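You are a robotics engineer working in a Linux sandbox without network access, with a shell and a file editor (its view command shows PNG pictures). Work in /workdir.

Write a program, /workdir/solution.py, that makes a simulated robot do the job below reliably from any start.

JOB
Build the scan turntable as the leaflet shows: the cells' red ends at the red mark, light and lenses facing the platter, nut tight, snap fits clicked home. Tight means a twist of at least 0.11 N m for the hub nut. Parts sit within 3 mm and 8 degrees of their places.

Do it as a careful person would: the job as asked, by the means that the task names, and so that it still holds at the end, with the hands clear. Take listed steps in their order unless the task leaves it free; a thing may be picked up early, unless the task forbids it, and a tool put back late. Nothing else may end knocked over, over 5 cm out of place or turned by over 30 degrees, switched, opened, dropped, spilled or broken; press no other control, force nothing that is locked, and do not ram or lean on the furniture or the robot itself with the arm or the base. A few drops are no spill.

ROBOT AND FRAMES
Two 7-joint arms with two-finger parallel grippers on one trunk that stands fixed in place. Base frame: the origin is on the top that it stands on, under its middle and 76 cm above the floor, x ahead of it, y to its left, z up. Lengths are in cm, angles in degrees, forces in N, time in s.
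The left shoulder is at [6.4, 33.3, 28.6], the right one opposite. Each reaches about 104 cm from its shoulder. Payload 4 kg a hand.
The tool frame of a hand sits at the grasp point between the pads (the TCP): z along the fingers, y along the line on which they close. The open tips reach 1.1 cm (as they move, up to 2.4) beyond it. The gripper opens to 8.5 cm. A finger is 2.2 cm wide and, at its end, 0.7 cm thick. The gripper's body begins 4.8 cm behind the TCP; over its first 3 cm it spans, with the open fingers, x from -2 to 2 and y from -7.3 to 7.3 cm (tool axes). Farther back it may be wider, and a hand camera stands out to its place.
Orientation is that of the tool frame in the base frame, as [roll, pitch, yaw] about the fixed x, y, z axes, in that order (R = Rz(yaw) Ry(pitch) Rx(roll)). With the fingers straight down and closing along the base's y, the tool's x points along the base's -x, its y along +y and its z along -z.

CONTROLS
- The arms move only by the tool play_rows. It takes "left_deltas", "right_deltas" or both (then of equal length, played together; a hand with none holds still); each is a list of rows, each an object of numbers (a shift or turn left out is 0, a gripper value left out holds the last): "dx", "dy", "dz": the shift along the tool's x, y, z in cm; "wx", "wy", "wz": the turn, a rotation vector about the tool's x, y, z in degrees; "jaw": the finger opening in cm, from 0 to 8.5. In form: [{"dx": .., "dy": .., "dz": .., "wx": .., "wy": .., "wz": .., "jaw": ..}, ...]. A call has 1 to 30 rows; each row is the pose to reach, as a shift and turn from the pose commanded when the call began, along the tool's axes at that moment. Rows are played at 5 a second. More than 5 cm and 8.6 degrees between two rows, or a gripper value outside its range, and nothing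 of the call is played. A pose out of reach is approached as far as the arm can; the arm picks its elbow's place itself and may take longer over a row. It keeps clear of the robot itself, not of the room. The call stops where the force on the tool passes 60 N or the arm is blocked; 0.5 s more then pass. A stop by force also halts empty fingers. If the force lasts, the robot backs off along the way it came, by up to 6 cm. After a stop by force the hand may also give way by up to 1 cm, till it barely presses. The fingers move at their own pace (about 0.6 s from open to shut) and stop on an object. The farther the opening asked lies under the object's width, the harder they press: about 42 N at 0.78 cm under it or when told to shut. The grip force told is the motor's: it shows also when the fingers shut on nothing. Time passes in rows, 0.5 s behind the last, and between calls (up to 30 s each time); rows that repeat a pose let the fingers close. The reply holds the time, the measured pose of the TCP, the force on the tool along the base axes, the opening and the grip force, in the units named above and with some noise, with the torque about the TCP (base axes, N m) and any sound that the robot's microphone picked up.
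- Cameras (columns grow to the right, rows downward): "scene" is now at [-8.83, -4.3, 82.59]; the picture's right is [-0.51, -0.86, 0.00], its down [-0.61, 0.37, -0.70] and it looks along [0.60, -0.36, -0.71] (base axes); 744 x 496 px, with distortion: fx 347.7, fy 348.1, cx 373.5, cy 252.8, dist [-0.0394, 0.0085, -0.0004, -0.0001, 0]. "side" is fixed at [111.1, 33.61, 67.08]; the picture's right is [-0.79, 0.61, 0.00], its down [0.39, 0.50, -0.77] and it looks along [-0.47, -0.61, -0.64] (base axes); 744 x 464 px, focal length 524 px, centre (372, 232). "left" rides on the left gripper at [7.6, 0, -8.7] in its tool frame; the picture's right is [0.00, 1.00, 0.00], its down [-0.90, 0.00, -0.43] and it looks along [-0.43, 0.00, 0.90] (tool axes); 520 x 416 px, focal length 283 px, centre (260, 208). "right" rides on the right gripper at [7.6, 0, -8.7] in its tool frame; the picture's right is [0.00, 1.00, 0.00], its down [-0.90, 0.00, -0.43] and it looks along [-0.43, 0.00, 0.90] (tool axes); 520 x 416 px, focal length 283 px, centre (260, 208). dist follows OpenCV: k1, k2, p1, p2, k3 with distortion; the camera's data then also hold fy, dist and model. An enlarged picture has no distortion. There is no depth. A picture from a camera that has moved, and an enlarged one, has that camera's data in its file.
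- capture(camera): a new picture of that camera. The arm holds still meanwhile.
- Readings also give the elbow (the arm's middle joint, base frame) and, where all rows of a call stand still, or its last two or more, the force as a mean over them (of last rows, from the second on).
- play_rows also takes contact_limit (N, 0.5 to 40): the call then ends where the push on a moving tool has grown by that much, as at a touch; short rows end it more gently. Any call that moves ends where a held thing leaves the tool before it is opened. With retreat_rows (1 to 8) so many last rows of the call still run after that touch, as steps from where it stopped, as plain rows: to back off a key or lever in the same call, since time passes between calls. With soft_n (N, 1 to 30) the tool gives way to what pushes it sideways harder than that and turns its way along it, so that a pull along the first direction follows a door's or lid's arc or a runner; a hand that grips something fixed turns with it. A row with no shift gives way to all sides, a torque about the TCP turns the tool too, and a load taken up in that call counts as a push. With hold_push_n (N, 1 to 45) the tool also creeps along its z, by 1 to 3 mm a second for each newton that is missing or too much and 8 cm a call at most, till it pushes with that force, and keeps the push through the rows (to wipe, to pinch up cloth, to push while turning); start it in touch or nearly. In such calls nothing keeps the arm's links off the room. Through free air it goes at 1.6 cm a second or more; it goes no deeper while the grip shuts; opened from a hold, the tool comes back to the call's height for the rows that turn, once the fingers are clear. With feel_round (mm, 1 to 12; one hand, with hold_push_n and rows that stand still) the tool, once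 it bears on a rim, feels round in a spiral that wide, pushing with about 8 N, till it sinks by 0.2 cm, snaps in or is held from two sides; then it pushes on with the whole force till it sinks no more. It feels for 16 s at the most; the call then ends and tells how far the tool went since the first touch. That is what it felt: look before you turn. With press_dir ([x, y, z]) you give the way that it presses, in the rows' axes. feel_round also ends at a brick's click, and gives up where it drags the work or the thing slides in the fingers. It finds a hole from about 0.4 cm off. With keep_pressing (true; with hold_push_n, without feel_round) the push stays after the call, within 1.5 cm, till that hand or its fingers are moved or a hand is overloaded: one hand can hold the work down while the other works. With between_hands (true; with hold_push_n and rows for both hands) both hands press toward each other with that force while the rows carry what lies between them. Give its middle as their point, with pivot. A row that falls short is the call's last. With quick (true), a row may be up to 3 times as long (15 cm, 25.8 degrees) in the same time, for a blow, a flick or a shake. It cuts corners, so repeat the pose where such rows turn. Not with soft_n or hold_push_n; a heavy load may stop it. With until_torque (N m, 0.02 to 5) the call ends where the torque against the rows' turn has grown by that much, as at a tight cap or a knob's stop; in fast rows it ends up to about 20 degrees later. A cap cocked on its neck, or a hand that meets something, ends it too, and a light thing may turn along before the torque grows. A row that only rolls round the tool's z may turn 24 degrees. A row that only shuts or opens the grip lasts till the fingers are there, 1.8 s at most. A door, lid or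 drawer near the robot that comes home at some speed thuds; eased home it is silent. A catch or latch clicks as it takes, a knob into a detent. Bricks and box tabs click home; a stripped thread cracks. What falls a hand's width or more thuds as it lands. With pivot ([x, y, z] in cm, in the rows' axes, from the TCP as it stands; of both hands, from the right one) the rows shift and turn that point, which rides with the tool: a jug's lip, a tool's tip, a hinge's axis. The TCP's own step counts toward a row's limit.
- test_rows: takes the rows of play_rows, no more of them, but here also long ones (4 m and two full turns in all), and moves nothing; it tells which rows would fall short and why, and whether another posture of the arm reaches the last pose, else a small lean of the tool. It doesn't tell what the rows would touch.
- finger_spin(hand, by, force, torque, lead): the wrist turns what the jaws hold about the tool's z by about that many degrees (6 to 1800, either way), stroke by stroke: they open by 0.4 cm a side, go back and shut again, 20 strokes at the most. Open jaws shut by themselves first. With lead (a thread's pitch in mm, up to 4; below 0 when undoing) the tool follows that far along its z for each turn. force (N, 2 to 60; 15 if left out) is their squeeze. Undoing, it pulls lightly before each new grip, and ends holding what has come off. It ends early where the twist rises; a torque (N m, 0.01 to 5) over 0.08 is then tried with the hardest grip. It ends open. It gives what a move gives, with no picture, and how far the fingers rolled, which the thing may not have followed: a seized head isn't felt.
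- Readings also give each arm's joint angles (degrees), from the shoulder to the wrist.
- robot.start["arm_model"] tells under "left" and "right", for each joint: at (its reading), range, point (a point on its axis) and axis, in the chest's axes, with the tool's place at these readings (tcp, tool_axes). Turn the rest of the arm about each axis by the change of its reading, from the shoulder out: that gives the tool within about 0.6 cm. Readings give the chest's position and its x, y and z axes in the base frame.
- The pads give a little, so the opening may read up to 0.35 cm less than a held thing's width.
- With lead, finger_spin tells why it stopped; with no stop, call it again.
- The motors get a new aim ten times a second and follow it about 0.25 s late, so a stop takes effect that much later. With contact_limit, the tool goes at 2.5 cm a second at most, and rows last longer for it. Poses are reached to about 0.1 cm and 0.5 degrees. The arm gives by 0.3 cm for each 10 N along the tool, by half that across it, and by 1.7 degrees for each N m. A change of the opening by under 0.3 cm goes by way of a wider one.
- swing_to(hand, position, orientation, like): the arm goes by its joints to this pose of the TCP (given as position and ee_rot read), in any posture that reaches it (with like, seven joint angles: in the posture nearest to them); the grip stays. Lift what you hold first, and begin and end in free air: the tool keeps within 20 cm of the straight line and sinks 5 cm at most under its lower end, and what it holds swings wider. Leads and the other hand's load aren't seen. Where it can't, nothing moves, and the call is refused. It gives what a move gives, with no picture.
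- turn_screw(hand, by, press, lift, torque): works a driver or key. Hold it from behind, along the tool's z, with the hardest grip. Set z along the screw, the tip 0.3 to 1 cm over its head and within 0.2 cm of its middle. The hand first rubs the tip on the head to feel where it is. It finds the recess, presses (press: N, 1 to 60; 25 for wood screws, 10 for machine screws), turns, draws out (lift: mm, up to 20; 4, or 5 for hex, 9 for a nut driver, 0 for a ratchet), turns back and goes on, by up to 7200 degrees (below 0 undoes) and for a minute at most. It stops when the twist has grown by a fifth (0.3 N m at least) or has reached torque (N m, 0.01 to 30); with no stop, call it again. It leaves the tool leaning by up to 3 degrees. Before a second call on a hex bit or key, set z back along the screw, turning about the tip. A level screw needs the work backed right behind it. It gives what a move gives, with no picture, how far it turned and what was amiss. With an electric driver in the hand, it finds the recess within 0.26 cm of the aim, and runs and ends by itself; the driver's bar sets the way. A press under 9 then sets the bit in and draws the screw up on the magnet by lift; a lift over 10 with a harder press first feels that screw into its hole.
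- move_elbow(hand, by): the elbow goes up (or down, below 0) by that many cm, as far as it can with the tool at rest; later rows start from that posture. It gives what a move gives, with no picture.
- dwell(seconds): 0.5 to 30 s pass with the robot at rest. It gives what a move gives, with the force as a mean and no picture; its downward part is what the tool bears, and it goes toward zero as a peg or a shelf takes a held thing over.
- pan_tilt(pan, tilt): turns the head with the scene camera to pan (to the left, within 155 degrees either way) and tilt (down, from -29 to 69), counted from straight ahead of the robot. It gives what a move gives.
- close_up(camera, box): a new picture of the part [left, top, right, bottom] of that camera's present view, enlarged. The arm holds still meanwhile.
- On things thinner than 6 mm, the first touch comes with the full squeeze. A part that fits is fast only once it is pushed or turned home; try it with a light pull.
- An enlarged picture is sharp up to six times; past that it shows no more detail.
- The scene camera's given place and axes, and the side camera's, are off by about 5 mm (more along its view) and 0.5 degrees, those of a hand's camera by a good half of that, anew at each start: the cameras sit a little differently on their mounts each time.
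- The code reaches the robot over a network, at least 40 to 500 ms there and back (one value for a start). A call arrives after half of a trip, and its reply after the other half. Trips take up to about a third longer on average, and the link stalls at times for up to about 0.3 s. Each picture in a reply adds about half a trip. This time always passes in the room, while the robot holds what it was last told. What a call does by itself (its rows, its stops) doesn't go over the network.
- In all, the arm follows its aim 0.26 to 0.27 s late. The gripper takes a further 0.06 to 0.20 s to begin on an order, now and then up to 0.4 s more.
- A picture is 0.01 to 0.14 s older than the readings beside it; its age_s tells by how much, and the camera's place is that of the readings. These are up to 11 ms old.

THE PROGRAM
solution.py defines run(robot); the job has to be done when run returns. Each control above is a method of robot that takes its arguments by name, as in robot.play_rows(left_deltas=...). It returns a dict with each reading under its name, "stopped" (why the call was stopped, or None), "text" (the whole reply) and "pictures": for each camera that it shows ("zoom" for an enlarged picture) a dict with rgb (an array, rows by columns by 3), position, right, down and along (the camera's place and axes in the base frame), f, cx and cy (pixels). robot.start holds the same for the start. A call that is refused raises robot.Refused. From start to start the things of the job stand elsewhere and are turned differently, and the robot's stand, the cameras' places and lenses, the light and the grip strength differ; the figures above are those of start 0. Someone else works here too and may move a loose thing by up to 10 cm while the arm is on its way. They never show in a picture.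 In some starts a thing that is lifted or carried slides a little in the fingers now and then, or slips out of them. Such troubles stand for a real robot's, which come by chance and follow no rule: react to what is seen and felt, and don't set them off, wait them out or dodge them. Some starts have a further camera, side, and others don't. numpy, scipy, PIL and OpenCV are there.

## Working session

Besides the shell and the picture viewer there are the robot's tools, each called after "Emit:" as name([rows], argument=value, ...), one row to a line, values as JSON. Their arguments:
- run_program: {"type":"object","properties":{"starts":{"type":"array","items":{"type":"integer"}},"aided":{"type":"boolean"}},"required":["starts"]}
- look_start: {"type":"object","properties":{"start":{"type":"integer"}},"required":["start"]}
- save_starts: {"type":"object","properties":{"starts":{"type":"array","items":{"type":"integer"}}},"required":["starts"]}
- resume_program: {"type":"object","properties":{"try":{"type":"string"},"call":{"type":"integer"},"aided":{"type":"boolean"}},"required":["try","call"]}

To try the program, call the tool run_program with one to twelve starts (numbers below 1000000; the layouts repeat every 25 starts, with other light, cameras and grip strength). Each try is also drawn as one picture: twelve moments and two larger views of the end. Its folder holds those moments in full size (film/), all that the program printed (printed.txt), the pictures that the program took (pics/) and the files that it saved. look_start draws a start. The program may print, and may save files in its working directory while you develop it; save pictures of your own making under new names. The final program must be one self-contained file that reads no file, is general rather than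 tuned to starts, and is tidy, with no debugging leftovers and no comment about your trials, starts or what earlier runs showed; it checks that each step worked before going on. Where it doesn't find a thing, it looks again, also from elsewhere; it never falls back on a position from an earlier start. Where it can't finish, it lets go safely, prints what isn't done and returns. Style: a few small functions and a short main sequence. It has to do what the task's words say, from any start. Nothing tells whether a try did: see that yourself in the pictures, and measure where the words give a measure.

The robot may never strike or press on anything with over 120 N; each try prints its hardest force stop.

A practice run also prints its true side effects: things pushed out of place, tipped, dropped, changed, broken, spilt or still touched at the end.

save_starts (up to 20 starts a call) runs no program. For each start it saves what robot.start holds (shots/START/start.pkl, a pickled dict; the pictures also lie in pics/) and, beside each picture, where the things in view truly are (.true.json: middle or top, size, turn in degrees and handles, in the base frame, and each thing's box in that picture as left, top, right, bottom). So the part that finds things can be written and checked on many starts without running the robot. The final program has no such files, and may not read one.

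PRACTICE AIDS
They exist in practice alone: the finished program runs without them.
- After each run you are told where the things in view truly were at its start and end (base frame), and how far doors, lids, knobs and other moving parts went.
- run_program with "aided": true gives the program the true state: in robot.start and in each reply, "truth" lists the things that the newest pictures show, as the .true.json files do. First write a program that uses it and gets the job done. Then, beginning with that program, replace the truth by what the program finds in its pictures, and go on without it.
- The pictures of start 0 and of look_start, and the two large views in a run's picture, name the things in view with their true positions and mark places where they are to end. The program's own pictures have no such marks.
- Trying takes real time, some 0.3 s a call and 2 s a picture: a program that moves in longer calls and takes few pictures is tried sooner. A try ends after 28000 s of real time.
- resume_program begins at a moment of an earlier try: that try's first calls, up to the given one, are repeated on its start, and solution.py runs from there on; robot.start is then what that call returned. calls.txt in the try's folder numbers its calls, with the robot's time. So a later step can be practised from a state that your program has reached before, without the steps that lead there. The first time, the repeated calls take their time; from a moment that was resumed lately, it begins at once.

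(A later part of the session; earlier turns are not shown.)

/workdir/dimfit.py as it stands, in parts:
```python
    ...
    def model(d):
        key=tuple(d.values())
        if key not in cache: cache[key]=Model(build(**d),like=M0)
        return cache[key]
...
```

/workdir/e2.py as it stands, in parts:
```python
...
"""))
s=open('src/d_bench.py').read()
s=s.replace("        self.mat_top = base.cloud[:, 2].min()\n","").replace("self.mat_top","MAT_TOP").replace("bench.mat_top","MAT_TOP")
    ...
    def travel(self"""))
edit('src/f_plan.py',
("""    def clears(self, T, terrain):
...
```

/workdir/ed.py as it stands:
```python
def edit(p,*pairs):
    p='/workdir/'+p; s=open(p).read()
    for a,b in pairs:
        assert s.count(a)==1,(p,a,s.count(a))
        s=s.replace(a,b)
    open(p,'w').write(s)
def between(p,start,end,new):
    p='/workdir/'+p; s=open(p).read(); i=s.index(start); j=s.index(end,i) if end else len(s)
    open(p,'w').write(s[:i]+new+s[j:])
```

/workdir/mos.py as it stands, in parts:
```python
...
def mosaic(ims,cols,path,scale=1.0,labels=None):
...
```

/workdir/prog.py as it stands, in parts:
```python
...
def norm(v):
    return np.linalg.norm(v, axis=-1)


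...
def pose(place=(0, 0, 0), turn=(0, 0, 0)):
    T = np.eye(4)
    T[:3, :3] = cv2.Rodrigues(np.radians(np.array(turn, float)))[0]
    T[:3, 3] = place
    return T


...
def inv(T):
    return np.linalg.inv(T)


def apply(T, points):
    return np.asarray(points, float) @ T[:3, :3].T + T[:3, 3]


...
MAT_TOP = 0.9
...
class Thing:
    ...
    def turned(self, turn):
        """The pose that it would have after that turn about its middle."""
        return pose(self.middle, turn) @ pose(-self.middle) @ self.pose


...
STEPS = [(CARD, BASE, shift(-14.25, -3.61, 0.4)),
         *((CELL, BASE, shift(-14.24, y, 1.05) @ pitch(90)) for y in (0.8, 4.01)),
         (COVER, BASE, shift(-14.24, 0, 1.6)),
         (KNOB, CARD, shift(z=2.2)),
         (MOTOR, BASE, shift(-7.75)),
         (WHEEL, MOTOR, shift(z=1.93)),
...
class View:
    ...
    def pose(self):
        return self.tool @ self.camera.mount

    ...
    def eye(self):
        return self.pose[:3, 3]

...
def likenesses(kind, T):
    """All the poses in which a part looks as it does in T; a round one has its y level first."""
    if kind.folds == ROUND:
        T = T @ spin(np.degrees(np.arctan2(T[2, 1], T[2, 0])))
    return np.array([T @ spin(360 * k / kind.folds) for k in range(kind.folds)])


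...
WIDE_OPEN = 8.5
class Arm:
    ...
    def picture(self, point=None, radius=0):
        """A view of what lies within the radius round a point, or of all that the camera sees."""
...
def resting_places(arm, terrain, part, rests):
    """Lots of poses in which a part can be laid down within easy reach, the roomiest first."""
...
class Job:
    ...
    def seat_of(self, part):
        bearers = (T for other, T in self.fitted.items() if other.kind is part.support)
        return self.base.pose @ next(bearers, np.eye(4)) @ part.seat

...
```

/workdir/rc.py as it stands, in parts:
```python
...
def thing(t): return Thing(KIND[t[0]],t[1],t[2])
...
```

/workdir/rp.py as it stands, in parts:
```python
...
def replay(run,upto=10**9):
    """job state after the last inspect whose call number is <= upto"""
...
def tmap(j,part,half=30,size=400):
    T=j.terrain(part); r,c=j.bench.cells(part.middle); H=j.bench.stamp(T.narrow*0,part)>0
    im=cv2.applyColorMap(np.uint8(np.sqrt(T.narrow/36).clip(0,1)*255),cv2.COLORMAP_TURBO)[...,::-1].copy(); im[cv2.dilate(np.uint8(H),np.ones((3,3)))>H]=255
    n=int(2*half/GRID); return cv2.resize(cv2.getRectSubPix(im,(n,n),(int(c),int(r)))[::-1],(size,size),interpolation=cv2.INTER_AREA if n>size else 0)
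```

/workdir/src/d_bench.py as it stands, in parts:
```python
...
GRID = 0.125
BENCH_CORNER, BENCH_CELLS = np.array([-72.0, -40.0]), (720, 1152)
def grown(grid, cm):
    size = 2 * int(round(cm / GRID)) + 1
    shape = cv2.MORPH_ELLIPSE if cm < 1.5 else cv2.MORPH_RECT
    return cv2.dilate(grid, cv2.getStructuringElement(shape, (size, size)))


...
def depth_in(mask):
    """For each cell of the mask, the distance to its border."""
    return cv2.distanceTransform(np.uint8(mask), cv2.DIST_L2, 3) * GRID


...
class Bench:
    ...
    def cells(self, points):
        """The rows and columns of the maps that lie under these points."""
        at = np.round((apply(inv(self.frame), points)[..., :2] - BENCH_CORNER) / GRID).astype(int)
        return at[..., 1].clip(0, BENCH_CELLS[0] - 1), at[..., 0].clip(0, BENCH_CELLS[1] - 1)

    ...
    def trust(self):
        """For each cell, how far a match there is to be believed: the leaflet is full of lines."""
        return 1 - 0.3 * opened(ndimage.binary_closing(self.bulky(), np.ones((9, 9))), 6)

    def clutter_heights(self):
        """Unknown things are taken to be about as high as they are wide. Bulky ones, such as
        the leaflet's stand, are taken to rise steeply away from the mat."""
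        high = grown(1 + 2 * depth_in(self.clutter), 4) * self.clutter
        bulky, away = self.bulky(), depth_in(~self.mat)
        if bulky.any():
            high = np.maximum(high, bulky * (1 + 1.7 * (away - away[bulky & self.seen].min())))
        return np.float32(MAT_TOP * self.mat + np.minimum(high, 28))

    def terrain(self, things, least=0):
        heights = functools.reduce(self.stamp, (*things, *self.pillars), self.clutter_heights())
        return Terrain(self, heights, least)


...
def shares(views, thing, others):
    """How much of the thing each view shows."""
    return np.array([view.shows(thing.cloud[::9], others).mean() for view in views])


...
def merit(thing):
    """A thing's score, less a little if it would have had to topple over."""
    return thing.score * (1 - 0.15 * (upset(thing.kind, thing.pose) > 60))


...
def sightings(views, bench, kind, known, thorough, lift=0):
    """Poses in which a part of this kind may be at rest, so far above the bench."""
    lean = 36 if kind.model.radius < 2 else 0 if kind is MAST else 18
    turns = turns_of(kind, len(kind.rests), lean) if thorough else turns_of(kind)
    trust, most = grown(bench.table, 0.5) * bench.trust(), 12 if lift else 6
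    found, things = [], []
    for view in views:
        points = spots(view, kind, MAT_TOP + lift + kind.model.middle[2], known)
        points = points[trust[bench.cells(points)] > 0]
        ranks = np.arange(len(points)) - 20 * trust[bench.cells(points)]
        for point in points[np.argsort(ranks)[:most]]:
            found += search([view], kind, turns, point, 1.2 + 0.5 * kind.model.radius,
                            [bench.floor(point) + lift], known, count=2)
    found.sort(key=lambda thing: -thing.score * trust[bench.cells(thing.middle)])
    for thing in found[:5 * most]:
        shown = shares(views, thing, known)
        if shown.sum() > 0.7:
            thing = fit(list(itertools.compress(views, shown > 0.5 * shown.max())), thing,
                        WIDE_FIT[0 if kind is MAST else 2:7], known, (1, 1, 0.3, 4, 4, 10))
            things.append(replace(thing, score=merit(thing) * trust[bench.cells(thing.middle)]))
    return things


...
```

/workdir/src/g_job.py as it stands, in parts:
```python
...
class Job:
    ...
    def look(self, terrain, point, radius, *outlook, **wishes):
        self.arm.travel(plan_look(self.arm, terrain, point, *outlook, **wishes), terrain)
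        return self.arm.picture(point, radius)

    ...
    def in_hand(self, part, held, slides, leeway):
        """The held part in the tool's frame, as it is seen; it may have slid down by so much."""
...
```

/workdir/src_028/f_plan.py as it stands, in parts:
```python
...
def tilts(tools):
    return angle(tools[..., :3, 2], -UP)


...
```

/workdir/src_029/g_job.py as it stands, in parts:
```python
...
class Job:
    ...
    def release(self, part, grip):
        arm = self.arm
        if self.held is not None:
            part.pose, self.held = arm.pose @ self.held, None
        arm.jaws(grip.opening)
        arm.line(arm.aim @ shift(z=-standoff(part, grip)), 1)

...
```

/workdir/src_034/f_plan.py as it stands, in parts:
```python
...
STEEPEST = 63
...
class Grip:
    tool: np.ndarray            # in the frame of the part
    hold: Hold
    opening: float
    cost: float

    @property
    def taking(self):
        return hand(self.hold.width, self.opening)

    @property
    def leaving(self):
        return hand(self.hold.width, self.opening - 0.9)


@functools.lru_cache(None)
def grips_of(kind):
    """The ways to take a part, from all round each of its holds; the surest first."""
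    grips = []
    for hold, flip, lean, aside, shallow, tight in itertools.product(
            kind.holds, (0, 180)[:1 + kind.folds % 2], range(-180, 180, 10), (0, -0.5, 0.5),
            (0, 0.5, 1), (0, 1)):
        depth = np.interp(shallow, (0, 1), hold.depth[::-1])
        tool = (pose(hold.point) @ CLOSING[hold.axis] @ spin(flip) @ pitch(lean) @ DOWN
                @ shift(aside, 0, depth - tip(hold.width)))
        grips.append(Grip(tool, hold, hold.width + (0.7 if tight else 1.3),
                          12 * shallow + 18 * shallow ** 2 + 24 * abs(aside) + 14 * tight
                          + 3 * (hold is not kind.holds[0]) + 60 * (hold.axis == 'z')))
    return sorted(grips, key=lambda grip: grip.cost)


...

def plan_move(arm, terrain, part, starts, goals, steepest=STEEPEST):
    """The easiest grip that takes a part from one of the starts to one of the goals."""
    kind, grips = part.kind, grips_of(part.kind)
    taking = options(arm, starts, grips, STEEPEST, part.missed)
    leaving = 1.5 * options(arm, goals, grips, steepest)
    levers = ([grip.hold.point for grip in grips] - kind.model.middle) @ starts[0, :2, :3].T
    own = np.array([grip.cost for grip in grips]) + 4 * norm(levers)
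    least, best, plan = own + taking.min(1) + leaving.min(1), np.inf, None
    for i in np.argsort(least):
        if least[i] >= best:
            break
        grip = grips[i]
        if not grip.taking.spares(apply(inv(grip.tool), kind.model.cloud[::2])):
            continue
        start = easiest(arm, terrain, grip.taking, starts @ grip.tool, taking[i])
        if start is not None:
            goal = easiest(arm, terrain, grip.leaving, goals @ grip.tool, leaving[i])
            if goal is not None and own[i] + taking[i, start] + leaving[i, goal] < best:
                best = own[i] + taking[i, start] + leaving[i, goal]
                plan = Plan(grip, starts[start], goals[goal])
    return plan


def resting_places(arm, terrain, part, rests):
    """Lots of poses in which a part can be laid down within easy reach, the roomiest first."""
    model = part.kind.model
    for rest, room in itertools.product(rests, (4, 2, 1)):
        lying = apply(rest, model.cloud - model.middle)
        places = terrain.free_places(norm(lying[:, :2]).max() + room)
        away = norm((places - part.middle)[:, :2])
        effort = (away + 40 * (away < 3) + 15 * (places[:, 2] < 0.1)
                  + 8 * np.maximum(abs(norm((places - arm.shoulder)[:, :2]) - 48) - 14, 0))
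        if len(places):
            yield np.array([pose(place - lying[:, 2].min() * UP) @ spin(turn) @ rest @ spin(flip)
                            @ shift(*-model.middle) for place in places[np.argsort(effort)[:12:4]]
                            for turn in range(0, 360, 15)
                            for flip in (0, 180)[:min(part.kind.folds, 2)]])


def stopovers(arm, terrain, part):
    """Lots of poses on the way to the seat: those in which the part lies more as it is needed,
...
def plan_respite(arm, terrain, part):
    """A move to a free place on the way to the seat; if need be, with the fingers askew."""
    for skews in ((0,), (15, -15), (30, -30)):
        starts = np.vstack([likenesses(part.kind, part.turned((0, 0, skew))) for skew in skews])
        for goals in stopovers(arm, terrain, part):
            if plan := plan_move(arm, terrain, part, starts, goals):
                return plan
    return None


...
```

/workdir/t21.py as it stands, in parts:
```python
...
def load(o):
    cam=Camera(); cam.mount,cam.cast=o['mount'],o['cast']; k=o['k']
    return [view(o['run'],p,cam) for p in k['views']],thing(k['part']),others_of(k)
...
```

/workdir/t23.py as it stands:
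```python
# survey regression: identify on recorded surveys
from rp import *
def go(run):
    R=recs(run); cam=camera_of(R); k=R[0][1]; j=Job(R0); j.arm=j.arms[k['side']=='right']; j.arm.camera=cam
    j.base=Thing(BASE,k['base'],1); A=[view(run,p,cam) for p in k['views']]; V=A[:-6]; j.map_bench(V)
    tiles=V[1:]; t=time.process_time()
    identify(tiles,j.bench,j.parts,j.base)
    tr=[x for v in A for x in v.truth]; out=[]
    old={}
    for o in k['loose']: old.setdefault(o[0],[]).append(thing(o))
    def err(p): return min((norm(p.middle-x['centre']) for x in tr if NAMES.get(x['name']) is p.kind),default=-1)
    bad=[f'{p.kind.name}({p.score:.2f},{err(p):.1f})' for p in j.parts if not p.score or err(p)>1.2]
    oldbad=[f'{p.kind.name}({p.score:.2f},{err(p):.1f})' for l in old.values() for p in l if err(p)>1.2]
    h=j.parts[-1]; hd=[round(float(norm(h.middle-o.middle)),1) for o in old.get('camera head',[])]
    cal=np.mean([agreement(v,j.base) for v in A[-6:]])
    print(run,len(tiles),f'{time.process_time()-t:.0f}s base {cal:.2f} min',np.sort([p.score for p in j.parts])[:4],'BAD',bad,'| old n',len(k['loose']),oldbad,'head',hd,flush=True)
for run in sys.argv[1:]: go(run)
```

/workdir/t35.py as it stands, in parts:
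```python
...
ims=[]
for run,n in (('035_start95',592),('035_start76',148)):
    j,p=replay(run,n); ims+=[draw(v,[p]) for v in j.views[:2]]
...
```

```bash
cd /workdir; cat src/g_job.py
```

```text
# ---------------------------------------------------------------- the job

TALLEST_PART = 15
TILES = [(x, -11) for x in range(-45, 46, 18)] + [(x, 11) for x in range(45, -46, -18)]
MORE_TILES = [(way * x, y) for way, y in ((1, -20), (-1, 0), (1, 20)) for x in range(-54, 55, 18)]
PROBES = [(0.07 * k ** 0.5 * np.cos(2.4 * k), 0.07 * k ** 0.5 * np.sin(2.4 * k)) for k in range(18)]
NUT_TORQUE = 0.16
MOST_EFFORT = 14
HUNCH = 0.01                    # the score of a part whose place is only roughly known


@dataclass(eq=False)
class Part(Thing):
    """A part of the kit, and how the work on it stands."""
    support: Kind = BASE
    seat: np.ndarray = None
    tight: bool = False
    missed: tuple = ()          # the poses of the tool that failed to take it
    presses: int = 0
    effort: int = 0


class Job:
    """The state of the work: the base, and the parts that are loose or fitted."""

    def __init__(self, robot):
        self.arms = [Arm(robot, side) for side in ('left', 'right')]
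        self.arm = self.base = self.bench = None
        self.parts = [Part(kind, np.eye(4), 0, support, seat) for kind, support, seat in STEPS]
        self.fitted = {}        # for each fitted part, its pose in the frame of the base
        self.held = None        # the pose, in the tool's frame, of the part in the fingers

    @property
    def undone(self):
        return [part for part in self.parts if part not in self.fitted]

    @property
    def loose(self):
        return [part for part in self.undone if part.score]

    def others(self, part=None):
        """The base with what is fitted to it, and the loose parts; all without that part."""
        base = self.assembly(without=part) if part in self.fitted else self.base
        return [base, *(other for other in self.loose if other is not part)]

    def terrain(self, without=None):
        return self.bench.terrain(self.others(without))

    def assembly(self, without=None):
        """The base, as one thing with the parts that are fitted to it."""
        solids = [solid for part, T in self.fitted.items() if part is not without
                  for solid in moved(part.kind.model.solids, T)]
        return Thing(replace(BASE, model=Model(BASE.model.solids + solids, 0.4)), self.base.pose, 1)

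    def seat_of(self, part):
        bearers = (T for other, T in self.fitted.items() if other.kind is part.support)
        return self.base.pose @ next(bearers, np.eye(4)) @ part.seat

    # -- looking

    def look(self, terrain, point, radius, *outlook, **wishes):
        self.arm.travel(plan_look(self.arm, terrain, point, *outlook, **wishes), terrain)
        return self.arm.picture(point, radius)

    def overview(self, things, points, tilt=0):
        """Views from high up of those of the points that the camera can be brought over."""
        views, terrain = [], self.bench.terrain(things, TALLEST_PART + 5)
        for point in points:
            with contextlib.suppress(Setback):
                views.append(self.look(terrain, point, 16, 40, tilt, turn_step=90))
        return views

    def tiles(self, places):
        return apply(self.bench.frame, [(x, y, 1) for x, y in places])

    def find_base(self):
        """Looks out with both hands; the arm that is nearer to the base will do the work."""
        views = []
        for heading in (0, 30, -30):
            for arm in sorted(self.arms, key=lambda arm: -abs(arm.pose[1, 3])):
                arm.line(shift(z=max(0, 38 - arm.pose[2, 3])) @ arm.aim, 4, jaw=WIDE_OPEN)
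                arm.swing_to(arm.pose_of((38, heading, 44, 0, -12, 180)))
                views.append(arm.picture())
            if base := spot_base(views[-2:], BASE):
                break
        else:
            raise Setback('the base was not found')
        self.base = base
        self.arm, idle = sorted(self.arms, key=lambda arm: norm(arm.shoulder - self.base.middle))
        idle.line(idle.pose_of((26, 0, 44, 0, 0, 180)), 4)
        return [view for view in views if view.camera is self.arm.camera]

    def map_bench(self, views):
        self.arm.camera.cast = colour_cast(views, self.base)
        self.bench = Bench(self.base, views,
                           [Thing(PILLAR, pose(arm.shoulder * [1, 1, 0])) for arm in self.arms])

    def survey(self):
        """Finds the base, sets the camera right on it, and finds the parts round it."""
        lookouts = self.find_base()
        self.map_bench(lookouts)
        tiles = self.overview([], self.tiles(TILES))
        self.calibrate(tiles)
        self.map_bench(lookouts + tiles)
        identify(tiles, self.bench, self.parts, self.base)
        self.bench.clutter[:] = False
        self.bench.note(lookouts + tiles, self.others())

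    def calibrate(self, tiles):
        """Fits the base's pose and the camera's mount to views of the base from all sides."""
        views, terrain = [], self.bench.terrain([], TALLEST_PART)
        for x, roll in zip((6, -13, -4, 6, -13, -4), range(-135, 136, 54)):
            point = apply(self.base.pose, (x, 0, 1))
            with contextlib.suppress(Setback):
                views.append(self.look(terrain, point, 10, 31, 30, views, roll=roll))
        views += list(itertools.compress(tiles, shares(tiles, self.base, []) > 0.25))
        for _ in range(2):
            self.base = fit(views, self.base, WIDE_FIT, [], FLAT, camera=self.arm.camera)
        if self.base.score < 0.45:
            raise Setback('the base does not look as it should')

    def follow_base(self, views, reaches=CLOSE_FIT, guess=None):
        """Corrects the pose of the base, which may have been shifted; tells whether it was seen."""
        guess = guess or self.base
        views = list(itertools.compress(views, shares(views, guess, self.loose) > 0.2))
        if views and (seen := fit(views, guess, reaches, self.loose, FLAT)).score > 0.42:
            self.base = seen
            for part, T in self.fitted.items():
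                part.pose = seen.pose @ T
            return True
        return False

    def seek_base(self):
        """Looks for the base anew, round about where it was."""
        views = self.overview(self.others(), apply(self.base.pose, [(-8, 0, 1), (2, 0, 1)]))
        if not self.follow_base(views, WIDE_FIT):
            self.follow_base(views, WIDE_FIT, spot_base(views, self.base.kind))

    def inspect(self, part):
        """Sees a part closely from two sides, and corrects its pose if it is there."""
        kind, views, wide, terrain = part.kind, [], [], self.terrain()
        for _ in range(2):
            views.append(self.look(terrain, part.middle, kind.model.radius + 3,
                                   17 + 1.5 * kind.model.radius, 28, views))
            wide.append(self.arm.picture())
        if screened(part, [self.base], -UP) and not self.follow_base(wide):
            self.seek_base()
        top = max(self.terrain(part).height(part.middle), 1)
        best = recognise(views, self.bench, part, self.others(part), top)
        if best.score < 0.41:
            return None
        part.pose, part.score = best.pose, best.score
        self.bench.note(wide, self.others())
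        return views

    def doubt_neighbours(self, part):
        """Looks again at the parts beside one, and forgets those that are not there."""
        for other in self.others(part)[1:]:
            if norm(other.middle - part.middle) < 10 and not self.inspect(other):
                other.score = 0

    def single_out(self, part, guesses):
        """Inspects the places where a part may be; returns the views of the most convincing one."""
        best, best_views = Thing(part.kind, part.pose), None
        for guess in guesses:
            if best.score < 0.56:
                part.pose, part.score = guess.pose, HUNCH
                if (views := self.inspect(part)) and part.score > best.score:
                    best, best_views = Thing(part.kind, part.pose, part.score), views
        part.pose, part.score = best.pose, best.score
        return best_views

    def locate(self, part):
        """Close views of a part: where it was last seen, or else wherever it is to be found."""
        if part.score > HUNCH and (views := self.inspect(part)):
            return views
        near = [part.middle * [1, 1, 0] + UP] * bool(part.score)
        for points, tilt in ((near, 0), (near, 30),
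                             (self.tiles(TILES), 0), (self.tiles(MORE_TILES), 20)):
            wide = self.overview(self.others(part), points, tilt)
            guesses = whereabouts(wide, self.bench, part.kind, self.others(part))
            if views := self.single_out(part, guesses):
                return views
        part.effort += MOST_EFFORT / 3
        raise Setback('it is nowhere to be seen')

    def review(self, part):
        """After a mishap: finds the base and the part anew, and puts in doubt the parts that
        merely lie in their seats and could have been knocked out."""
        self.seek_base()
        self.locate(part)
        for other in [other for other in self.fitted if other.kind in (CARD, ROLLER)]:
            if not screened(other, self.others(other), UP):
                del self.fitted[other]
                self.base = self.assembly()

    # -- handling

    def pick(self, part, plan, views):
        """Takes a part; returns it as the camera sees it in the fingers."""
        arm, grip = self.arm, plan.grip
        goal = plan.start @ grip.tool
        arm.travel(goal @ shift(z=-standoff(part, grip)), self.terrain(), jaw=grip.opening)
        above = arm.picture(part.middle, part.kind.model.radius + 0.8)
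        seen = fit(views + [above], part, CLOSE_FIT[-4:], self.others(part), (1, 1, 0.01, 1, 1, 1))
        if agreement(above, seen, self.others(part)) < 0.33 * part.score:
            raise Setback('it is no longer where it was')
        self.grasp(part, grip, pose((seen.middle - part.middle) * [1, 1, 0]) @ goal)
        part.tight, part.presses = False, 0
        return self.in_hand(part, self.held, [0], (0.06, 0.06, 0.06, 1, 1, 1))

    def grasp(self, part, grip, goal):
        """Lowers the open fingers round a part, and shuts them."""
        arm, back = self.arm, shift(z=-standoff(part, grip))
        arm.settle(goal @ back @ shift(z=0.5))
        blocked = arm.line(goal, 0.4, contact_limit=4) and norm((arm.pose - goal)[:3, 3]) > 0.25
        if not blocked:
            arm.jaws(0)
        if blocked or abs(arm.opening + 0.1 - grip.hold.width) > 0.45:
            part.missed += (goal,)
            part.score = part.score if arm.opening > 0.3 else HUNCH
            self.release(part, grip)
            raise Setback('the fingers did not get hold of it')
        self.held = pose((inv(arm.pose) @ goal)[:3, 3] * [1, 0, 1]) @ inv(grip.tool)

    def in_hand(self, part, held, slides, leeway):
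        """The held part in the tool's frame, as it is seen; it may have slid down by so much."""
        arm = self.arm
        part.pose, pads = arm.pose @ held, apply(arm.pose, (0, 0, 2))
        view = arm.picture(part.middle, part.kind.model.radius + 0.8)
        fits = [fit([view], Thing(part.kind, shift(z=-slide) @ part.pose), CLOSE_FIT[3:],
                    leeway=leeway, pivot=pads) for slide in slides]
        seen = max(fits, key=lambda thing: thing.score - 0.1 * norm(thing.middle - part.middle))
        return Thing(part.kind, inv(arm.pose) @ seen.pose, seen.score)

    def carry(self, part, plan, before, height):
        """Brings the held part over its goal, well clear of that height, and allows for a slide."""
        arm, height = self.arm, height + 1.1 + 0.15 * part.kind.model.radius
        part.pose = arm.pose @ self.held
        arm.travel(shift(z=height) @ plan.goal @ inv(self.held), self.terrain(part), load=part)
        after = self.in_hand(part, before.pose, np.arange(0, 1.1, 0.15),
                             (0.003, 0.003, 0.2, 0.3, 0.3, 0.3))
        distance, turn = misfit(after, before.pose)
        if (distance > 0.12 or turn > 2) and after.score > 0.7 * before.score:
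            self.held = after.pose @ inv(before.pose) @ self.held

    def insert(self, part, seat):
        """Feels the held part into its seat, trying round about if it does not go in at once."""
        arm, kind = self.arm, part.kind
        home, rim = shift(z=kind.short) @ seat @ inv(self.held), kind.entry - kind.short
        over, clicks = rim + 0.5, arm.clicks + 1
        for tries, (x, y) in enumerate(PROBES):
            arm.settle(shift(x, y, over + 0.3) @ home)
            over = self.sink(home, gently=kind.short > 0)
            if kind.snap and not kind.short and (over < rim - 0.25 or tries > 7):
                over = self.click(kind, clicks) - home[2, 3]
            if arm.clicks >= clicks or over < min(rim / 2, 0.5):
                return
        raise Setback('it does not go into its seat')

    def sink(self, home, gently):
        """Lowers the tool while the part gives way; returns how far it stays over its home."""
        arm, before = self.arm, np.inf
        while 0.2 < (over := arm.pose[2, 3] - home[2, 3]) < before - 0.15:
            before = over
            touched = arm.line(shift(z=-over - 0.05) @ arm.aim, 0.15, contact_limit=3)
            if touched and gently:
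                arm.play([pose(0.025 * arm.force * [1, 1, 0]) @ arm.aim])
            elif touched and arm.pose[2, 3] - home[2, 3] > 0.2:
                before = arm.pose[2, 3] - home[2, 3]
                arm.push(4)
        return over

    def click(self, kind, clicks):
        """Pushes, and once more harder, until there are so many clicks; returns the height."""
        for force in (kind.snap, 1.4 * kind.snap):
            if self.arm.clicks < clicks:
                self.arm.push(force)
        return self.arm.pose[2, 3]

    def lay_down(self, goal):
        self.arm.line(shift(z=-0.5) @ goal @ inv(self.held), 0.15, contact_limit=2.5)

    def release(self, part, grip):
        arm, opening = self.arm, grip.opening
        if self.held is not None:
            part.pose, self.held, opening = arm.pose @ self.held, None, grip.hold.width + 0.6
        arm.jaws(opening)
        arm.line(arm.aim @ shift(z=-standoff(part, grip)), 1)

    def move(self, part, seat, views):
        """Puts a part in its seat or, if no grip allows that, to a place from which one will."""
        arm, kind, terrain = self.arm, part.kind, self.terrain(part)
        starts, goals = likenesses(kind, part.pose), likenesses(kind, seat)
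        direct = plan_move(arm, terrain, part, starts, goals, steepest=31)
        plan = direct or plan_respite(arm, terrain, part)
        if not plan:
            part.missed = ()
            self.doubt_neighbours(part)
            raise Setback('there is no way to take hold of it')
        was_seated, before = part.presses > 0, self.pick(part, plan, views)
        try:
            self.carry(part, plan, before, kind.entry if direct else 0)
            if was_seated:
                arm.clicks = 0
            self.insert(part, plan.goal) if direct else self.lay_down(plan.goal)
        except Setback:
            self.recover(part, plan)
            raise
        finally:
            self.release(part, plan.grip)

    def recover(self, part, plan):
        """After a mishap with a part in hand: sets it down safely, unless it has fallen."""
        arm, score, part.score = self.arm, part.score, HUNCH
        arm.play([arm.aim] * 2)
        if abs(arm.opening - plan.grip.hold.width) < 0.5:
            arm.line(shift(z=part.kind.entry + 1) @ arm.aim, 0.5)
            part.pose, terrain = arm.pose @ self.held, self.terrain(part)
            goal = plan_lay_down(arm, terrain, part, plan)
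            arm.travel(shift(z=1.5) @ goal @ inv(self.held), terrain, load=part)
            self.lay_down(goal)
            part.score = score

    def press(self, part):
        """Presses a part home from above with shut fingers, if they can get at it."""
        arm, clicks = self.arm, self.arm.clicks + 1
        tops = apply(placed(self.base.pose, part.pose[:3, 3]), part.kind.tops)
        goal = plan_touch(arm, self.terrain(part), tops, 0, 0, (0, 15, -15))
        if goal is not None:
            arm.travel(shift(z=3) @ goal, self.terrain(), jaw=0)
            arm.settle(shift(z=0.6) @ goal)
            arm.line(shift(z=-0.6) @ goal, 0.15, contact_limit=2)
            self.click(part.kind, clicks)
            arm.line(shift(z=3) @ goal, 1)

    def clicked(self, part):
        """Whether every snap fit, this part's included, is known by its sound to be home."""
        return self.arm.clicks >= bool(part.kind.snap)

    def secure(self, part):
        """Presses on a part and, while a click is missing, on the snap fits nearest to it."""
        part.presses += 1
        fits = [other for other in (part, *self.fitted) if other.kind.snap]
        for other in sorted(fits, key=lambda other: norm(other.middle - part.middle))[:4]:
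            self.press(other)
            if self.clicked(part):
                break

    def tighten(self, nut, seat):
        """Spins the nut down its thread until it bears the torque."""
        arm, hold = self.arm, NUT.holds[0]
        point = np.r_[seat[:2, 3], nut.pose[2, 3] + hold.point[2] - hold.depth[1]]
        goal = plan_touch(arm, self.terrain(nut), [point], hold.width, hold.width + 1.3)
        if goal is None:
            raise Setback('there is no room for the hand')
        arm.travel(shift(z=3) @ goal, self.terrain(), jaw=hold.width + 1.3)
        arm.settle(shift(z=1.8) @ goal)
        arm.line(goal, 0.4, contact_limit=4)
        arm.settle(goal)
        for _ in range(5):
            reply = arm.act('finger_spin', by=1080, force=20, torque=NUT_TORQUE, lead=1)
            nut.tight = 'torque asked' in (reply['stopped'] or '')
            if reply['stopped']:
                break
        arm.jaws(hold.width + 1.3)
        arm.line(shift(z=3) @ arm.aim, 1)

    # -- the order of the work

    def advance(self, part):
        """Sees where a part is, and does the next thing that it needs or counts it as fitted."""
        views, kind = self.locate(part), part.kind
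        seat, clicked = self.seat_of(part), self.clicked(part)
        over = height_over(part, seat, 15 if part.tight or kind.snap and clicked else 8)
        if over > (0.7 if kind.snap else 0.3) or kind.snap and part.presses > 1 and not clicked:
            self.move(part, seat, views)
        elif kind is NUT and not (part.tight and over < -0.35):
            self.tighten(part, seat)
        elif not clicked or over > 0.3 and part.presses < 2:
            self.secure(part)
        else:
            self.fitted[part] = inv(self.base.pose) @ part.pose
            self.base, self.arm.clicks, part.effort = self.assembly(), 0, 0

    def build(self):
        """Works on the first part that is not fitted, until there is none."""
        while self.undone:
            part = self.undone[0]
            part.effort += 1
            if part.effort > MOST_EFFORT:
                raise Setback(f'the {part.kind.name} could not be fitted')
            try:
                self.advance(part)
            except Setback as setback:
                print(f'{part.kind.name}: {setback}')
                with contextlib.suppress(Setback):
                    self.review(part)

    def clear_hands(self):
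        if self.arm:
            with contextlib.suppress(Setback):
                self.arm.line(shift(z=max(0, 28 - self.arm.pose[2, 3])) @ self.arm.aim, 3)


def height_over(part, seat, skew):
    """How far a part is over its seat; infinite if it is beside it, or askew by over so much."""
    step = part.middle - apply(seat, part.kind.model.middle)
    there = norm(step[:2]) < 0.45 and misfit(part, seat)[1] < skew
    return step[2] if there and step[2] > -0.9 else np.inf


def run(robot):
    job = Job(robot)
    try:
        job.survey()
        job.build()
        print('The turntable is built.')
    except Setback as setback:
        print(f'Stopped, as {setback}.')
        print('Not fitted:', ', '.join(part.kind.name for part in job.undone))
    job.clear_hands()
```

```bash
cd /workdir; cat rp.py ed.py build.py; cat t36.py; cat t30.py
```

```text
from h1 import *
class R0: start=pickle.load(open('/workdir/shots/2/start.pkl','rb'))
def part_of(t): return Part(KIND[t[0]],t[1],t[2])
def set_state(j,k,part=None):
    O=others_of(k); j.base=O[0]; j.parts=[Part(o.kind,o.pose,o.score) for o in O[1:]]+([part] if part else [])
def replay(run,upto=10**9):
    """job state after the last inspect whose call number is <= upto"""
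    R=recs(run); cam=camera_of(R); k=R[0][1]; j=Job(R0); j.arm=j.arms[k['side']=='right']; j.arm.camera=cam
    j.base=Thing(BASE,k['base'],1); V=[view(run,p,cam) for p in k['views']][:-6]; j.map_bench(V); j.parts=[part_of(t) for t in k['loose']]
    j.bench.clutter[:]=False; j.bench.note(V,j.others()); part=None; j.R=R
    for tag,k in R:
        if tag=='inspect' and k['views'][0]['n']<=upto:
            part=part_of(k['part']); set_state(j,k,part); j.k=k
            if k['ok']: j.bench.note([view(run,p,cam) for p in k['wide']],j.others())
    j.views=[view(run,p,cam) for p in j.k['views']+j.k['wide']] if part else []
    return j,part
def tmap(j,part,half=30,size=400):
    T=j.terrain(part); r,c=j.bench.cells(part.middle); H=j.bench.stamp(T.narrow*0,part)>0
    im=cv2.applyColorMap(np.uint8(np.sqrt(T.narrow/36).clip(0,1)*255),cv2.COLORMAP_TURBO)[...,::-1].copy(); im[cv2.dilate(np.uint8(H),np.ones((3,3)))>H]=255
    n=int(2*half/GRID); return cv2.resize(cv2.getRectSubPix(im,(n,n),(int(c),int(r)))[::-1],(size,size),interpolation=cv2.INTER_AREA if n>size else 0)
def edit(p,*pairs):
    p='/workdir/'+p; s=open(p).read()
    for a,b in pairs:
        assert s.count(a)==1,(p,a,s.count(a))
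        s=s.replace(a,b)
    open(p,'w').write(s)
def between(p,start,end,new):
    p='/workdir/'+p; s=open(p).read(); i=s.index(start); j=s.index(end,i) if end else len(s)
    open(p,'w').write(s[:i]+new+s[j:])
import glob,sys,re
src='\n\n'.join(open(f).read().rstrip('\n')+'\n' for f in sorted(glob.glob('/workdir/src/[a-z]_*.py')))
open('/workdir/prog.py','w').write(src)
if 'final' in sys.argv: open('/workdir/solution.py','w').write(src)
else:
    h=open('/workdir/harness.py').read()
    h=h.replace("shutil.copy('/workdir/prog.py','prog_used.py')\nimport prog as P\nfrom prog import *\n","_run=run\n").replace('P.run(','_run(').replace("json.load(open('/workdir/dev.json'))",open('/workdir/dev.json').read().strip()).replace("import sys; sys.path.insert(0,'/workdir')\n",'')
    open('/workdir/solution.py','w').write("import os; os.environ['OPENBLAS_NUM_THREADS']='1'\n"+src+'\n\n'+h)
print(len(src.splitlines()),'lines')
# triangulate the leaflet's plane from survey views by photo-consistency
from rp import *
for run in sys.argv[1:]:
    R=recs(run); cam=camera_of(R); k=R[0][1]; j=Job(R0); j.arm=j.arms[k['side']=='right']; j.arm.camera=cam
    j.base=Thing(BASE,k['base'],1); A=[view(run,p,cam) for p in k['views']]; j.map_bench(A[:-6]); b=j.bench
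    W=A+[view(run,p,cam) for tag,kk in R if tag=='inspect' for p in kk['wide']]
    large=b.bulky()&b.seen; pts=np.argwhere(large)[::20][:,::-1]*GRID+BENCH_CORNER
    ang=np.radians(np.arange(-40,41)); ways=np.c_[np.sin(ang),np.cos(ang)]; d=pts@ways.T; i=(d-d.min(0)).mean(0).argmin(); n=ways[i]; off=d[:,i].min(); t=np.array([n[1],-n[0]])
    front=pts[d[:,i]<off+1.5]@t; G=[cv2.GaussianBlur(v.rgb.mean(2).astype(np.float32),(0,0),1.5) for v in W]
    u,s=np.meshgrid(np.linspace(front.min()+3,front.max()-3,80),np.linspace(1,18,40)); best=[]
    for slope in range(30,86,5):
      for o in (-1,-.5,0,.5,1,1.5,2,3):
        xy=u[...,None]*t+(off+o+s[...,None]*np.cos(np.radians(slope)))*n; P=apply(b.frame,np.dstack([xy,s*np.sin(np.radians(slope))]))
        S=[]
        for v,g in zip(W,G):
            px=v.project(P); ok=v.inside(px)&(px[...,1]<250)
            if ok.mean()>.3:
                x=sample(g,px); S.append(np.where(ok,(x-x[ok].mean())/x[ok].std(),np.nan))
        S=np.array(S); best.append((np.nanmean(np.nanvar(S[:,(np.isfinite(S).sum(0)>1)],axis=0)),slope,o,len(S)))
    print(run,'turn',np.degrees(ang[i]).round(),'front',off.round(1),front.min().round(),front.max().round(),np.array(sorted(best)[:3]).round(2).tolist())
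# in-hand regression: old and new slide estimates against the truth
from rp import *
import prog034 as old
class A: pass
n=0; rows=[]
for run in sys.argv[1:]:
    R=recs(run); cam=camera_of(R); prev=None
    for tag,k in R:
        if tag=='plan': prev=None
        if tag!='hand': continue
        p=k['views'][0]; v=view(run,p,cam); t=thing(k['part']); seen=thing(k['seen'])
        tr=[x for x in p['truth'] if NAMES.get(x['name']) is t.kind]
        c=apply(inv(p['tool']),min(tr,key=lambda x:norm(t.middle-x['centre']))['centre']) if tr else None
        j=A(); j.arm=A(); j.arm.pose=p['tool']; j.arm.picture=lambda *a:v
        if prev is None:
            b=Job.in_hand(j,t,k['held'],[0],(0.06,0.06,0.06,1,1,1)); prev=(b,seen,c)
        else:
            b=prev[0]; a=Job.in_hand(j,t,b.pose,np.arange(0,1.1,.15),(0.003,0.003,0.2,0.3,0.3,0.3))
            def est(a,b):
                d,turn=misfit(a,b.pose); return (a.middle-b.middle)*((d>.12 or turn>2) and a.score>.7*b.score)
            en,eo=est(a,b),est(seen,prev[1]); true=c-prev[2] if c is not None and prev[2] is not None else None
            n+=1
            if norm(en-eo)>.1 or true is not None and norm(true)>.15: print(run,p['n'],t.kind.name,'true',true,'old',eo,'new',en,f'{b.score:.2f} {a.score:.2f} (old {prev[1].score:.2f} {seen.score:.2f})')
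            prev=None
print(n)
```

```bash
cd /workdir; cp -r src src_035; cat > e1.py <<'EOF'
from ed import *
edit('src/g_job.py',
("""        for _ in range(2):
            views.append(self.look(terrain, part.middle, kind.model.radius + 3,
                                   17 + 1.5 * kind.model.radius, 28, views))
            wide.append(self.arm.picture())
""","""        try:
            for _ in range(2):
                views.append(self.look(terrain, part.middle, kind.model.radius + 3,
                                       17 + 1.5 * kind.model.radius, 28, views))
                wide.append(self.arm.picture())
        except Setback:
            return None
"""),
("return self.in_hand(part, self.held, [0], (0.06, 0.06, 0.06, 1, 1, 1))",
 "return self.in_hand(part, self.held, (-0.2, 0, 0.2), (0.06, 0.06, 0.06, 1, 1, 1))"),
("after.score > 0.7 * before.score:","after.score > max(0.7 * before.score, 0.45):"),
("""        if blocked or abs(arm.opening + 0.1 - grip.hold.width) > 0.45:
""","""        if blocked or not grip.bears_out(arm.opening):
"""),
("""        if abs(arm.opening - plan.grip.hold.width) < 0.5:
""","""        if plan.grip.bears_out(arm.opening):
"""),
("""            part.pose, self.held, opening = arm.pose @ self.held, None, grip.hold.width + 0.6
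""","""            part.pose, self.held = arm.pose @ self.held, None
            opening = min(max(grip.hold.width, arm.opening) + 0.6, WIDE_OPEN)
"""))
edit('src/f_plan.py',
("""    opening: float
    cost: float

""","""    opening: float
    slack: float                # by so much the part is wider between fingers that come askew
    cost: float

    def bears_out(self, opening):
        \"\"\"Whether fingers that are shut down to that opening have the part between them.\"\"\"
        return -0.55 < opening - self.hold.width < 0.35 + self.slack

"""),
("""def grips_of(kind):""","""def grips_of(kind, slack):"""),
("""        grips.append(Grip(tool, hold, hold.width + (0.7 if tight else 1.3),
""","""        grips.append(Grip(tool, hold, hold.width + slack + (0.7 if tight else 1.3), slack,
"""),
("""def plan_move(arm, terrain, part, starts, goals, steepest=STEEPEST):""","""def plan_move(arm, terrain, part, starts, goals, steepest=STEEPEST, slack=0):"""),
("""    kind, grips = part.kind, grips_of(part.kind)
""","""    kind, grips = part.kind, grips_of(part.kind, slack)
"""),
("""    for skews in ((0,), (15, -15), (30, -30)):
        starts = np.vstack([likenesses(part.kind, part.turned((0, 0, skew))) for skew in skews])
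        for goals in stopovers(arm, terrain, part):
            if plan := plan_move(arm, terrain, part, starts, goals):
""","""    for skew in (0, 15, 30):
        starts = np.vstack([likenesses(part.kind, part.turned((0, 0, way))) for way in {skew, -skew}])
        for goals in stopovers(arm, terrain, part):
            if plan := plan_move(arm, terrain, part, starts, goals, slack=skew / 22):
"""))
edit('src/d_bench.py',
("""            things.append(replace(thing, score=merit(thing) * trust[bench.cells(thing.middle)]))
""","""            whole = min(1, shares(views, thing, []).max() / 0.95) ** 2
            thing.score = merit(thing) * whole * trust[bench.cells(thing.middle)]
            things.append(thing)
"""))
between('src/d_bench.py',"    def clutter_heights(self):","    def terrain(self",'''    def behind_front(self, mask):
        """For each cell, how far it lies behind the straight front edge of what the mask covers."""
        ways = np.radians(np.arange(-40, 41, 2))
        ways = np.array([np.cos(ways), np.sin(ways)]) * GRID
        depths = np.argwhere(mask)[::20] @ ways
        best = (depths - depths.min(0)).mean(0).argmin()
        return np.moveaxis(np.indices(BENCH_CELLS), 0, -1) @ ways[:, best] - depths[:, best].min()

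    def clutter_heights(self):
        """Unknown things are taken to be about as high as they are wide. A bulky one, such as
        the leaflet's stand, is taken to rise steeply from its front edge."""
        bulky = self.bulky()
        small = self.clutter & ~bulky
        high = grown(1 + 2 * depth_in(small), 4) * small
        if bulky.any():
            high += bulky * (1.2 + 1.7 * np.maximum(self.behind_front(bulky & self.seen), 0))
        return np.float32(MAT_TOP * self.mat + np.minimum(high, 28))

''')
EOF
python e1.py; python build.py; python lint.py; cat t33.py; cat h1.py | head -70
```

```text
1961 lines
LONG 1480 102 starts = np.vstack([likenesses(part.kind, part.turned((0, 0, way))) fo
BIG match 29
from rp import *
ims=[]
for run in sys.argv[1:]:
    R=recs(run); cam=camera_of(R); k=R[0][1]; j=Job(R0); j.arm=j.arms[k['side']=='right']; j.arm.camera=cam
    j.base=Thing(BASE,k['base'],1); A=[view(run,p,cam) for p in k['views']]; V=A[:-6]; j.map_bench(V); b=j.bench
    im=np.zeros((*BENCH_CELLS,3),np.uint8); im[b.table>0]=(150,110,60); im[b.mat]=(130,140,130); im[b.clutter]=(0,0,255); im[b.bulky()]=(255,0,0); im[~b.seen]//=2; im[...,1]+=np.uint8(60*(b.trust()<1))
    r,c=b.cells(apply(j.base.pose,(-9,31,0))); cv2.circle(im,(int(c),int(r)),8,(255,255,255),2); ims.append(im[::-1])
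mosaic(ims,2,'tmp.png',scale=.55)
from rc import *
import glob,sys
def truth_of(kind,tr,near):
    c=[x for x in tr if NAMES.get(x['name']) is kind]
    return min(c,key=lambda x:norm(near-x['centre']),default=None)
if __name__=='__main__':
  for run in sorted(glob.glob('runs/02[35]_*')):
    run=run[5:]; R=recs(run); prev=None
    for tag,k in R:
        if tag=='plan': prev=None
        if tag!='hand': continue
        p=k['views'][0]; t=thing(k['part']); x=truth_of(t.kind,p['truth'],t.middle)
        if x is None: continue
        c=apply(inv(p['tool']),x['centre'])
        if prev is not None:
            d=c-prev[0]
            if norm(d)>0.13: print(run,p['n'],t.kind.name,'slide tool',d,'world',p['tool'][:3,:3]@d,'tilt',round(tilts(p['tool'])),round(tilts(prev[1])))
        prev=(c,p['tool'])
```

```bash
cd /workdir; python - <<'EOF'
from ed import *
edit('src/f_plan.py',("""        starts = np.vstack([likenesses(part.kind, part.turned((0, 0, way))) for way in {skew, -skew}])
""","""        starts = np.vstack([likenesses(part.kind, part.turned((0, 0, a))) for a in {skew, -skew}])
"""))
EOF
python build.py; python lint.py
python - <<'EOF'
import json,glob,collections
c=collections.defaultdict(list)
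for f in glob.glob('/workdir/shots/*/pics/*scene*.true.json')+glob.glob('/workdir/shots/*/*scene*.true.json'):
    d=json.load(open(f)); 
    L=d if isinstance(d,list) else d.get('things',d)
    for x in L: c[x['name']].append(x.get('size'))
for k,v in c.items(): print(k,len(v),v[0])
EOF
cat > t37.py <<'EOF'
from rp import *
ims=[]
for n in (148,194):
    j,part=replay('035_start76',n); part.pose=j.k['best'][1] if 'best' in j.k else part.pose
    print(j.k.keys(),part.kind.name,part.middle)
    T=j.terrain(part); starts,goals=likenesses(part.kind,part.pose),likenesses(part.kind,j.seat_of(part) if 0 else j.base.pose@[s for k,_,s in STEPS if k is part.kind][0])
    d=plan_move(j.arm,T,part,starts,goals,steepest=31); print('direct',d and (d.grip.cost,tilts(d.start@d.grip.tool)))
    d=plan_respite(j.arm,T,part); print('respite',d and (d.grip.cost,d.grip.slack,tilts(d.start@d.grip.tool)))
    ims.append(tmap(j,part))
mosaic(ims,2,'tmp.png')
EOF
python t37.py
```

```text
1961 lines
BIG match 29
control card 25 [5.0, 4.0, 3.3]
support roller 75 [2.8, 2.2, 2.2]
thrust bush 25 [2.6, 2.6, 1.0]
dotted platter 25 [13.0, 13.0, 2.2]
gear motor 25 [3.2, 4.4, 3.0]
drive wheel 25 [2.4, 2.4, 1.7]
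battery cell 50 [5.0, 1.4, 1.4]
battery cover 25 [6.4, 13.0, 2.5]
speed knob 25 [2.2, 2.2, 1.8]
hub nut 25 [2.4, 2.4, 1.9]
prop stage 25 [5.0, 5.0, 3.4]
camera mast 25 [4.6, 2.0, 13.4]
fill light 25 [1.9, 4.8, 2.0]
dict_keys(['views', 'wide', 'fitted', 'guess', 'part', 'ok', 'others', 'mount']) cover [ 33.42 -24.8    1.88]
direct (0, np.float64(16.617330289280392))
respite (36.5, 1.3636363636363635, np.float64(60.40032627346777))
dict_keys(['views', 'wide', 'fitted', 'guess', 'part', 'ok', 'others', 'mount']) cover [ 34.12 -22.98   1.78]
direct (0, np.float64(11.104732079367922))
respite None
```

View /workdir/tmp.png

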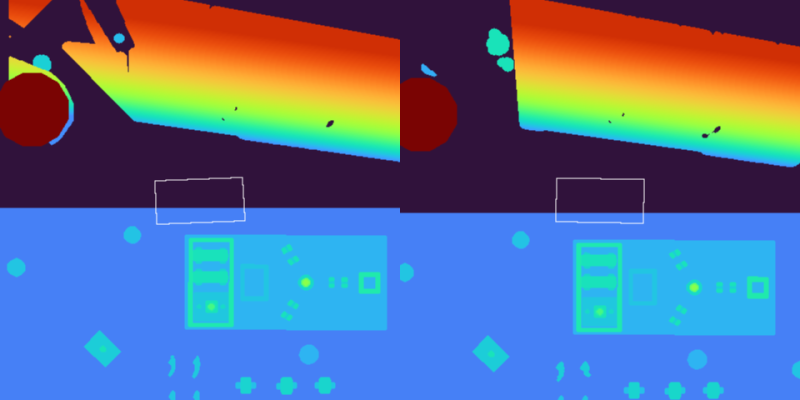

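```bash
cd /workdir; cat > t38.py <<'EOF'
from rp import *
for n in (148,194):
    j,part=replay('035_start76',n)
    T=j.terrain(part); print('shoulder',j.arm.shoulder,apply(inv(j.bench.frame),j.arm.shoulder))
    for g in resting_places(j.arm,T,part,part.kind.rests[:1]):
        P=np.unique(apply(g[0]*0+np.eye(4),[apply(x,part.kind.model.middle) for x in g]).round(1),axis=0); print(P.tolist(),norm((P-j.arm.shoulder)[:,:2]).round(),apply(inv(j.bench.frame),P).round().tolist())
    b=j.bench
    im=np.zeros((*BENCH_CELLS,3),np.uint8); im[b.table>0]=(150,110,60); im[b.mat]=(130,140,130); im[T.narrow>1]=(0,0,255); im[b.bulky()]=(255,0,0); im[~b.seen]//=2
cv2.imwrite('tmp.png',cv2.resize(im[::-1,:,::-1],None,fx=.7,fy=.7))
EOF
python t38.py
```

```text
shoulder [  6.01 -33.    28.56] [-41.08  25.94  28.55]
[[81.7, 20.2, 1.2], [87.3, 14.5, 1.2]] [93. 94.] [[50.0, 10.0, 1.0], [50.0, 2.0, 1.0]]
shoulder [  6.01 -33.    28.56] [-41.08  25.94  28.55]
[[81.7, 20.2, 1.2]] [93.] [[50.0, 10.0, 1.0]]
```

View /workdir/tmp.png

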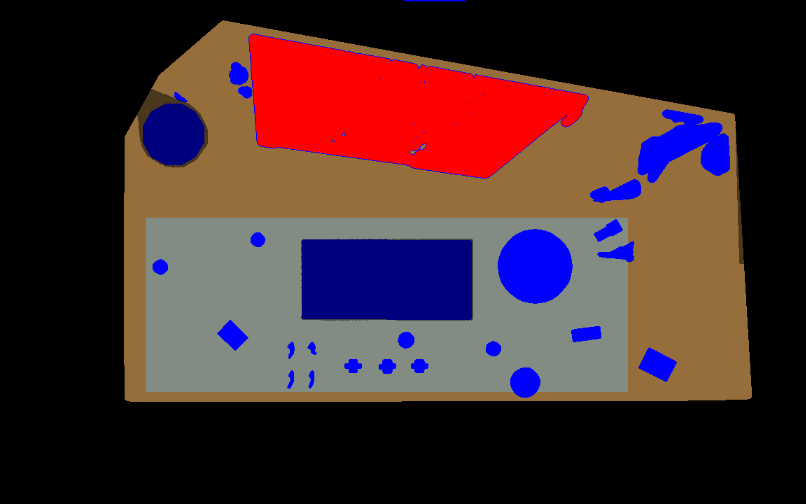

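```bash
cd /workdir; python - <<'EOF'
from ed import *
edit('src/f_plan.py',("itertools.product(rests, (4, 2, 1))","itertools.product(rests, (4, 2, 1, 0.3))"))
edit('t30.py',("k['held'],[0],","k['held'],(-.2,0,.2),"),("a.score>.7*b.score)","a.score>max(.7*b.score,.45))"))
EOF
python build.py; (python t30.py $(ls runs | grep -E '^035_') > o30.txt 2>&1 &) ; python t23.py 035_start108 035_start97 2>&1 | tail -20; cat o30.txt
```

```text
1961 lines
035_start108 12 84s base 0.56 min [0.48 0.54 0.58 0.58] BAD [] | old n 17 ['roller(0.65,63.6)'] head [0.0]
035_start97 12 79s base 0.56 min [0.52 0.55 0.58 0.58] BAD ['motor(0.67,1.4)'] | old n 17 ['motor(0.67,1.4)', 'roller(0.67,63.7)'] head [0.0]
035_start110 518 mast true [ 0.01 -0.05  0.45] old [0.11 0.   0.36] new [0.11 0.   0.36] 0.69 0.75 (old 0.69 0.75)
035_start110 552 light true [0.03 0.04 0.01] old [-0. -0.  0.] new [ 0.12 -0.01 -0.14] 0.59 0.62 (old 0.49 0.36)
035_start111 382 roller true [-0.02  0.06  0.07] old [ 0.   -0.   -0.26] new [-0.  0.  0.] 0.65 0.61 (old 0.31 0.61)
035_start111 537 mast true [-0.04 -0.07  0.  ] old [-0.01 -0.   -0.15] new [-0. -0. -0.] 0.63 0.71 (old 0.36 0.60)
035_start75 366 roller true [-0.08 -0.02  0.01] old [-0.    0.   -0.13] new [-0. -0.  0.] 0.61 0.70 (old 0.37 0.70)
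035_start92 520 mast true [0.01 0.06 0.03] old [-0.13 -0.    0.11] new [-0. -0.  0.] 0.62 0.64 (old 0.57 0.65)
159
```

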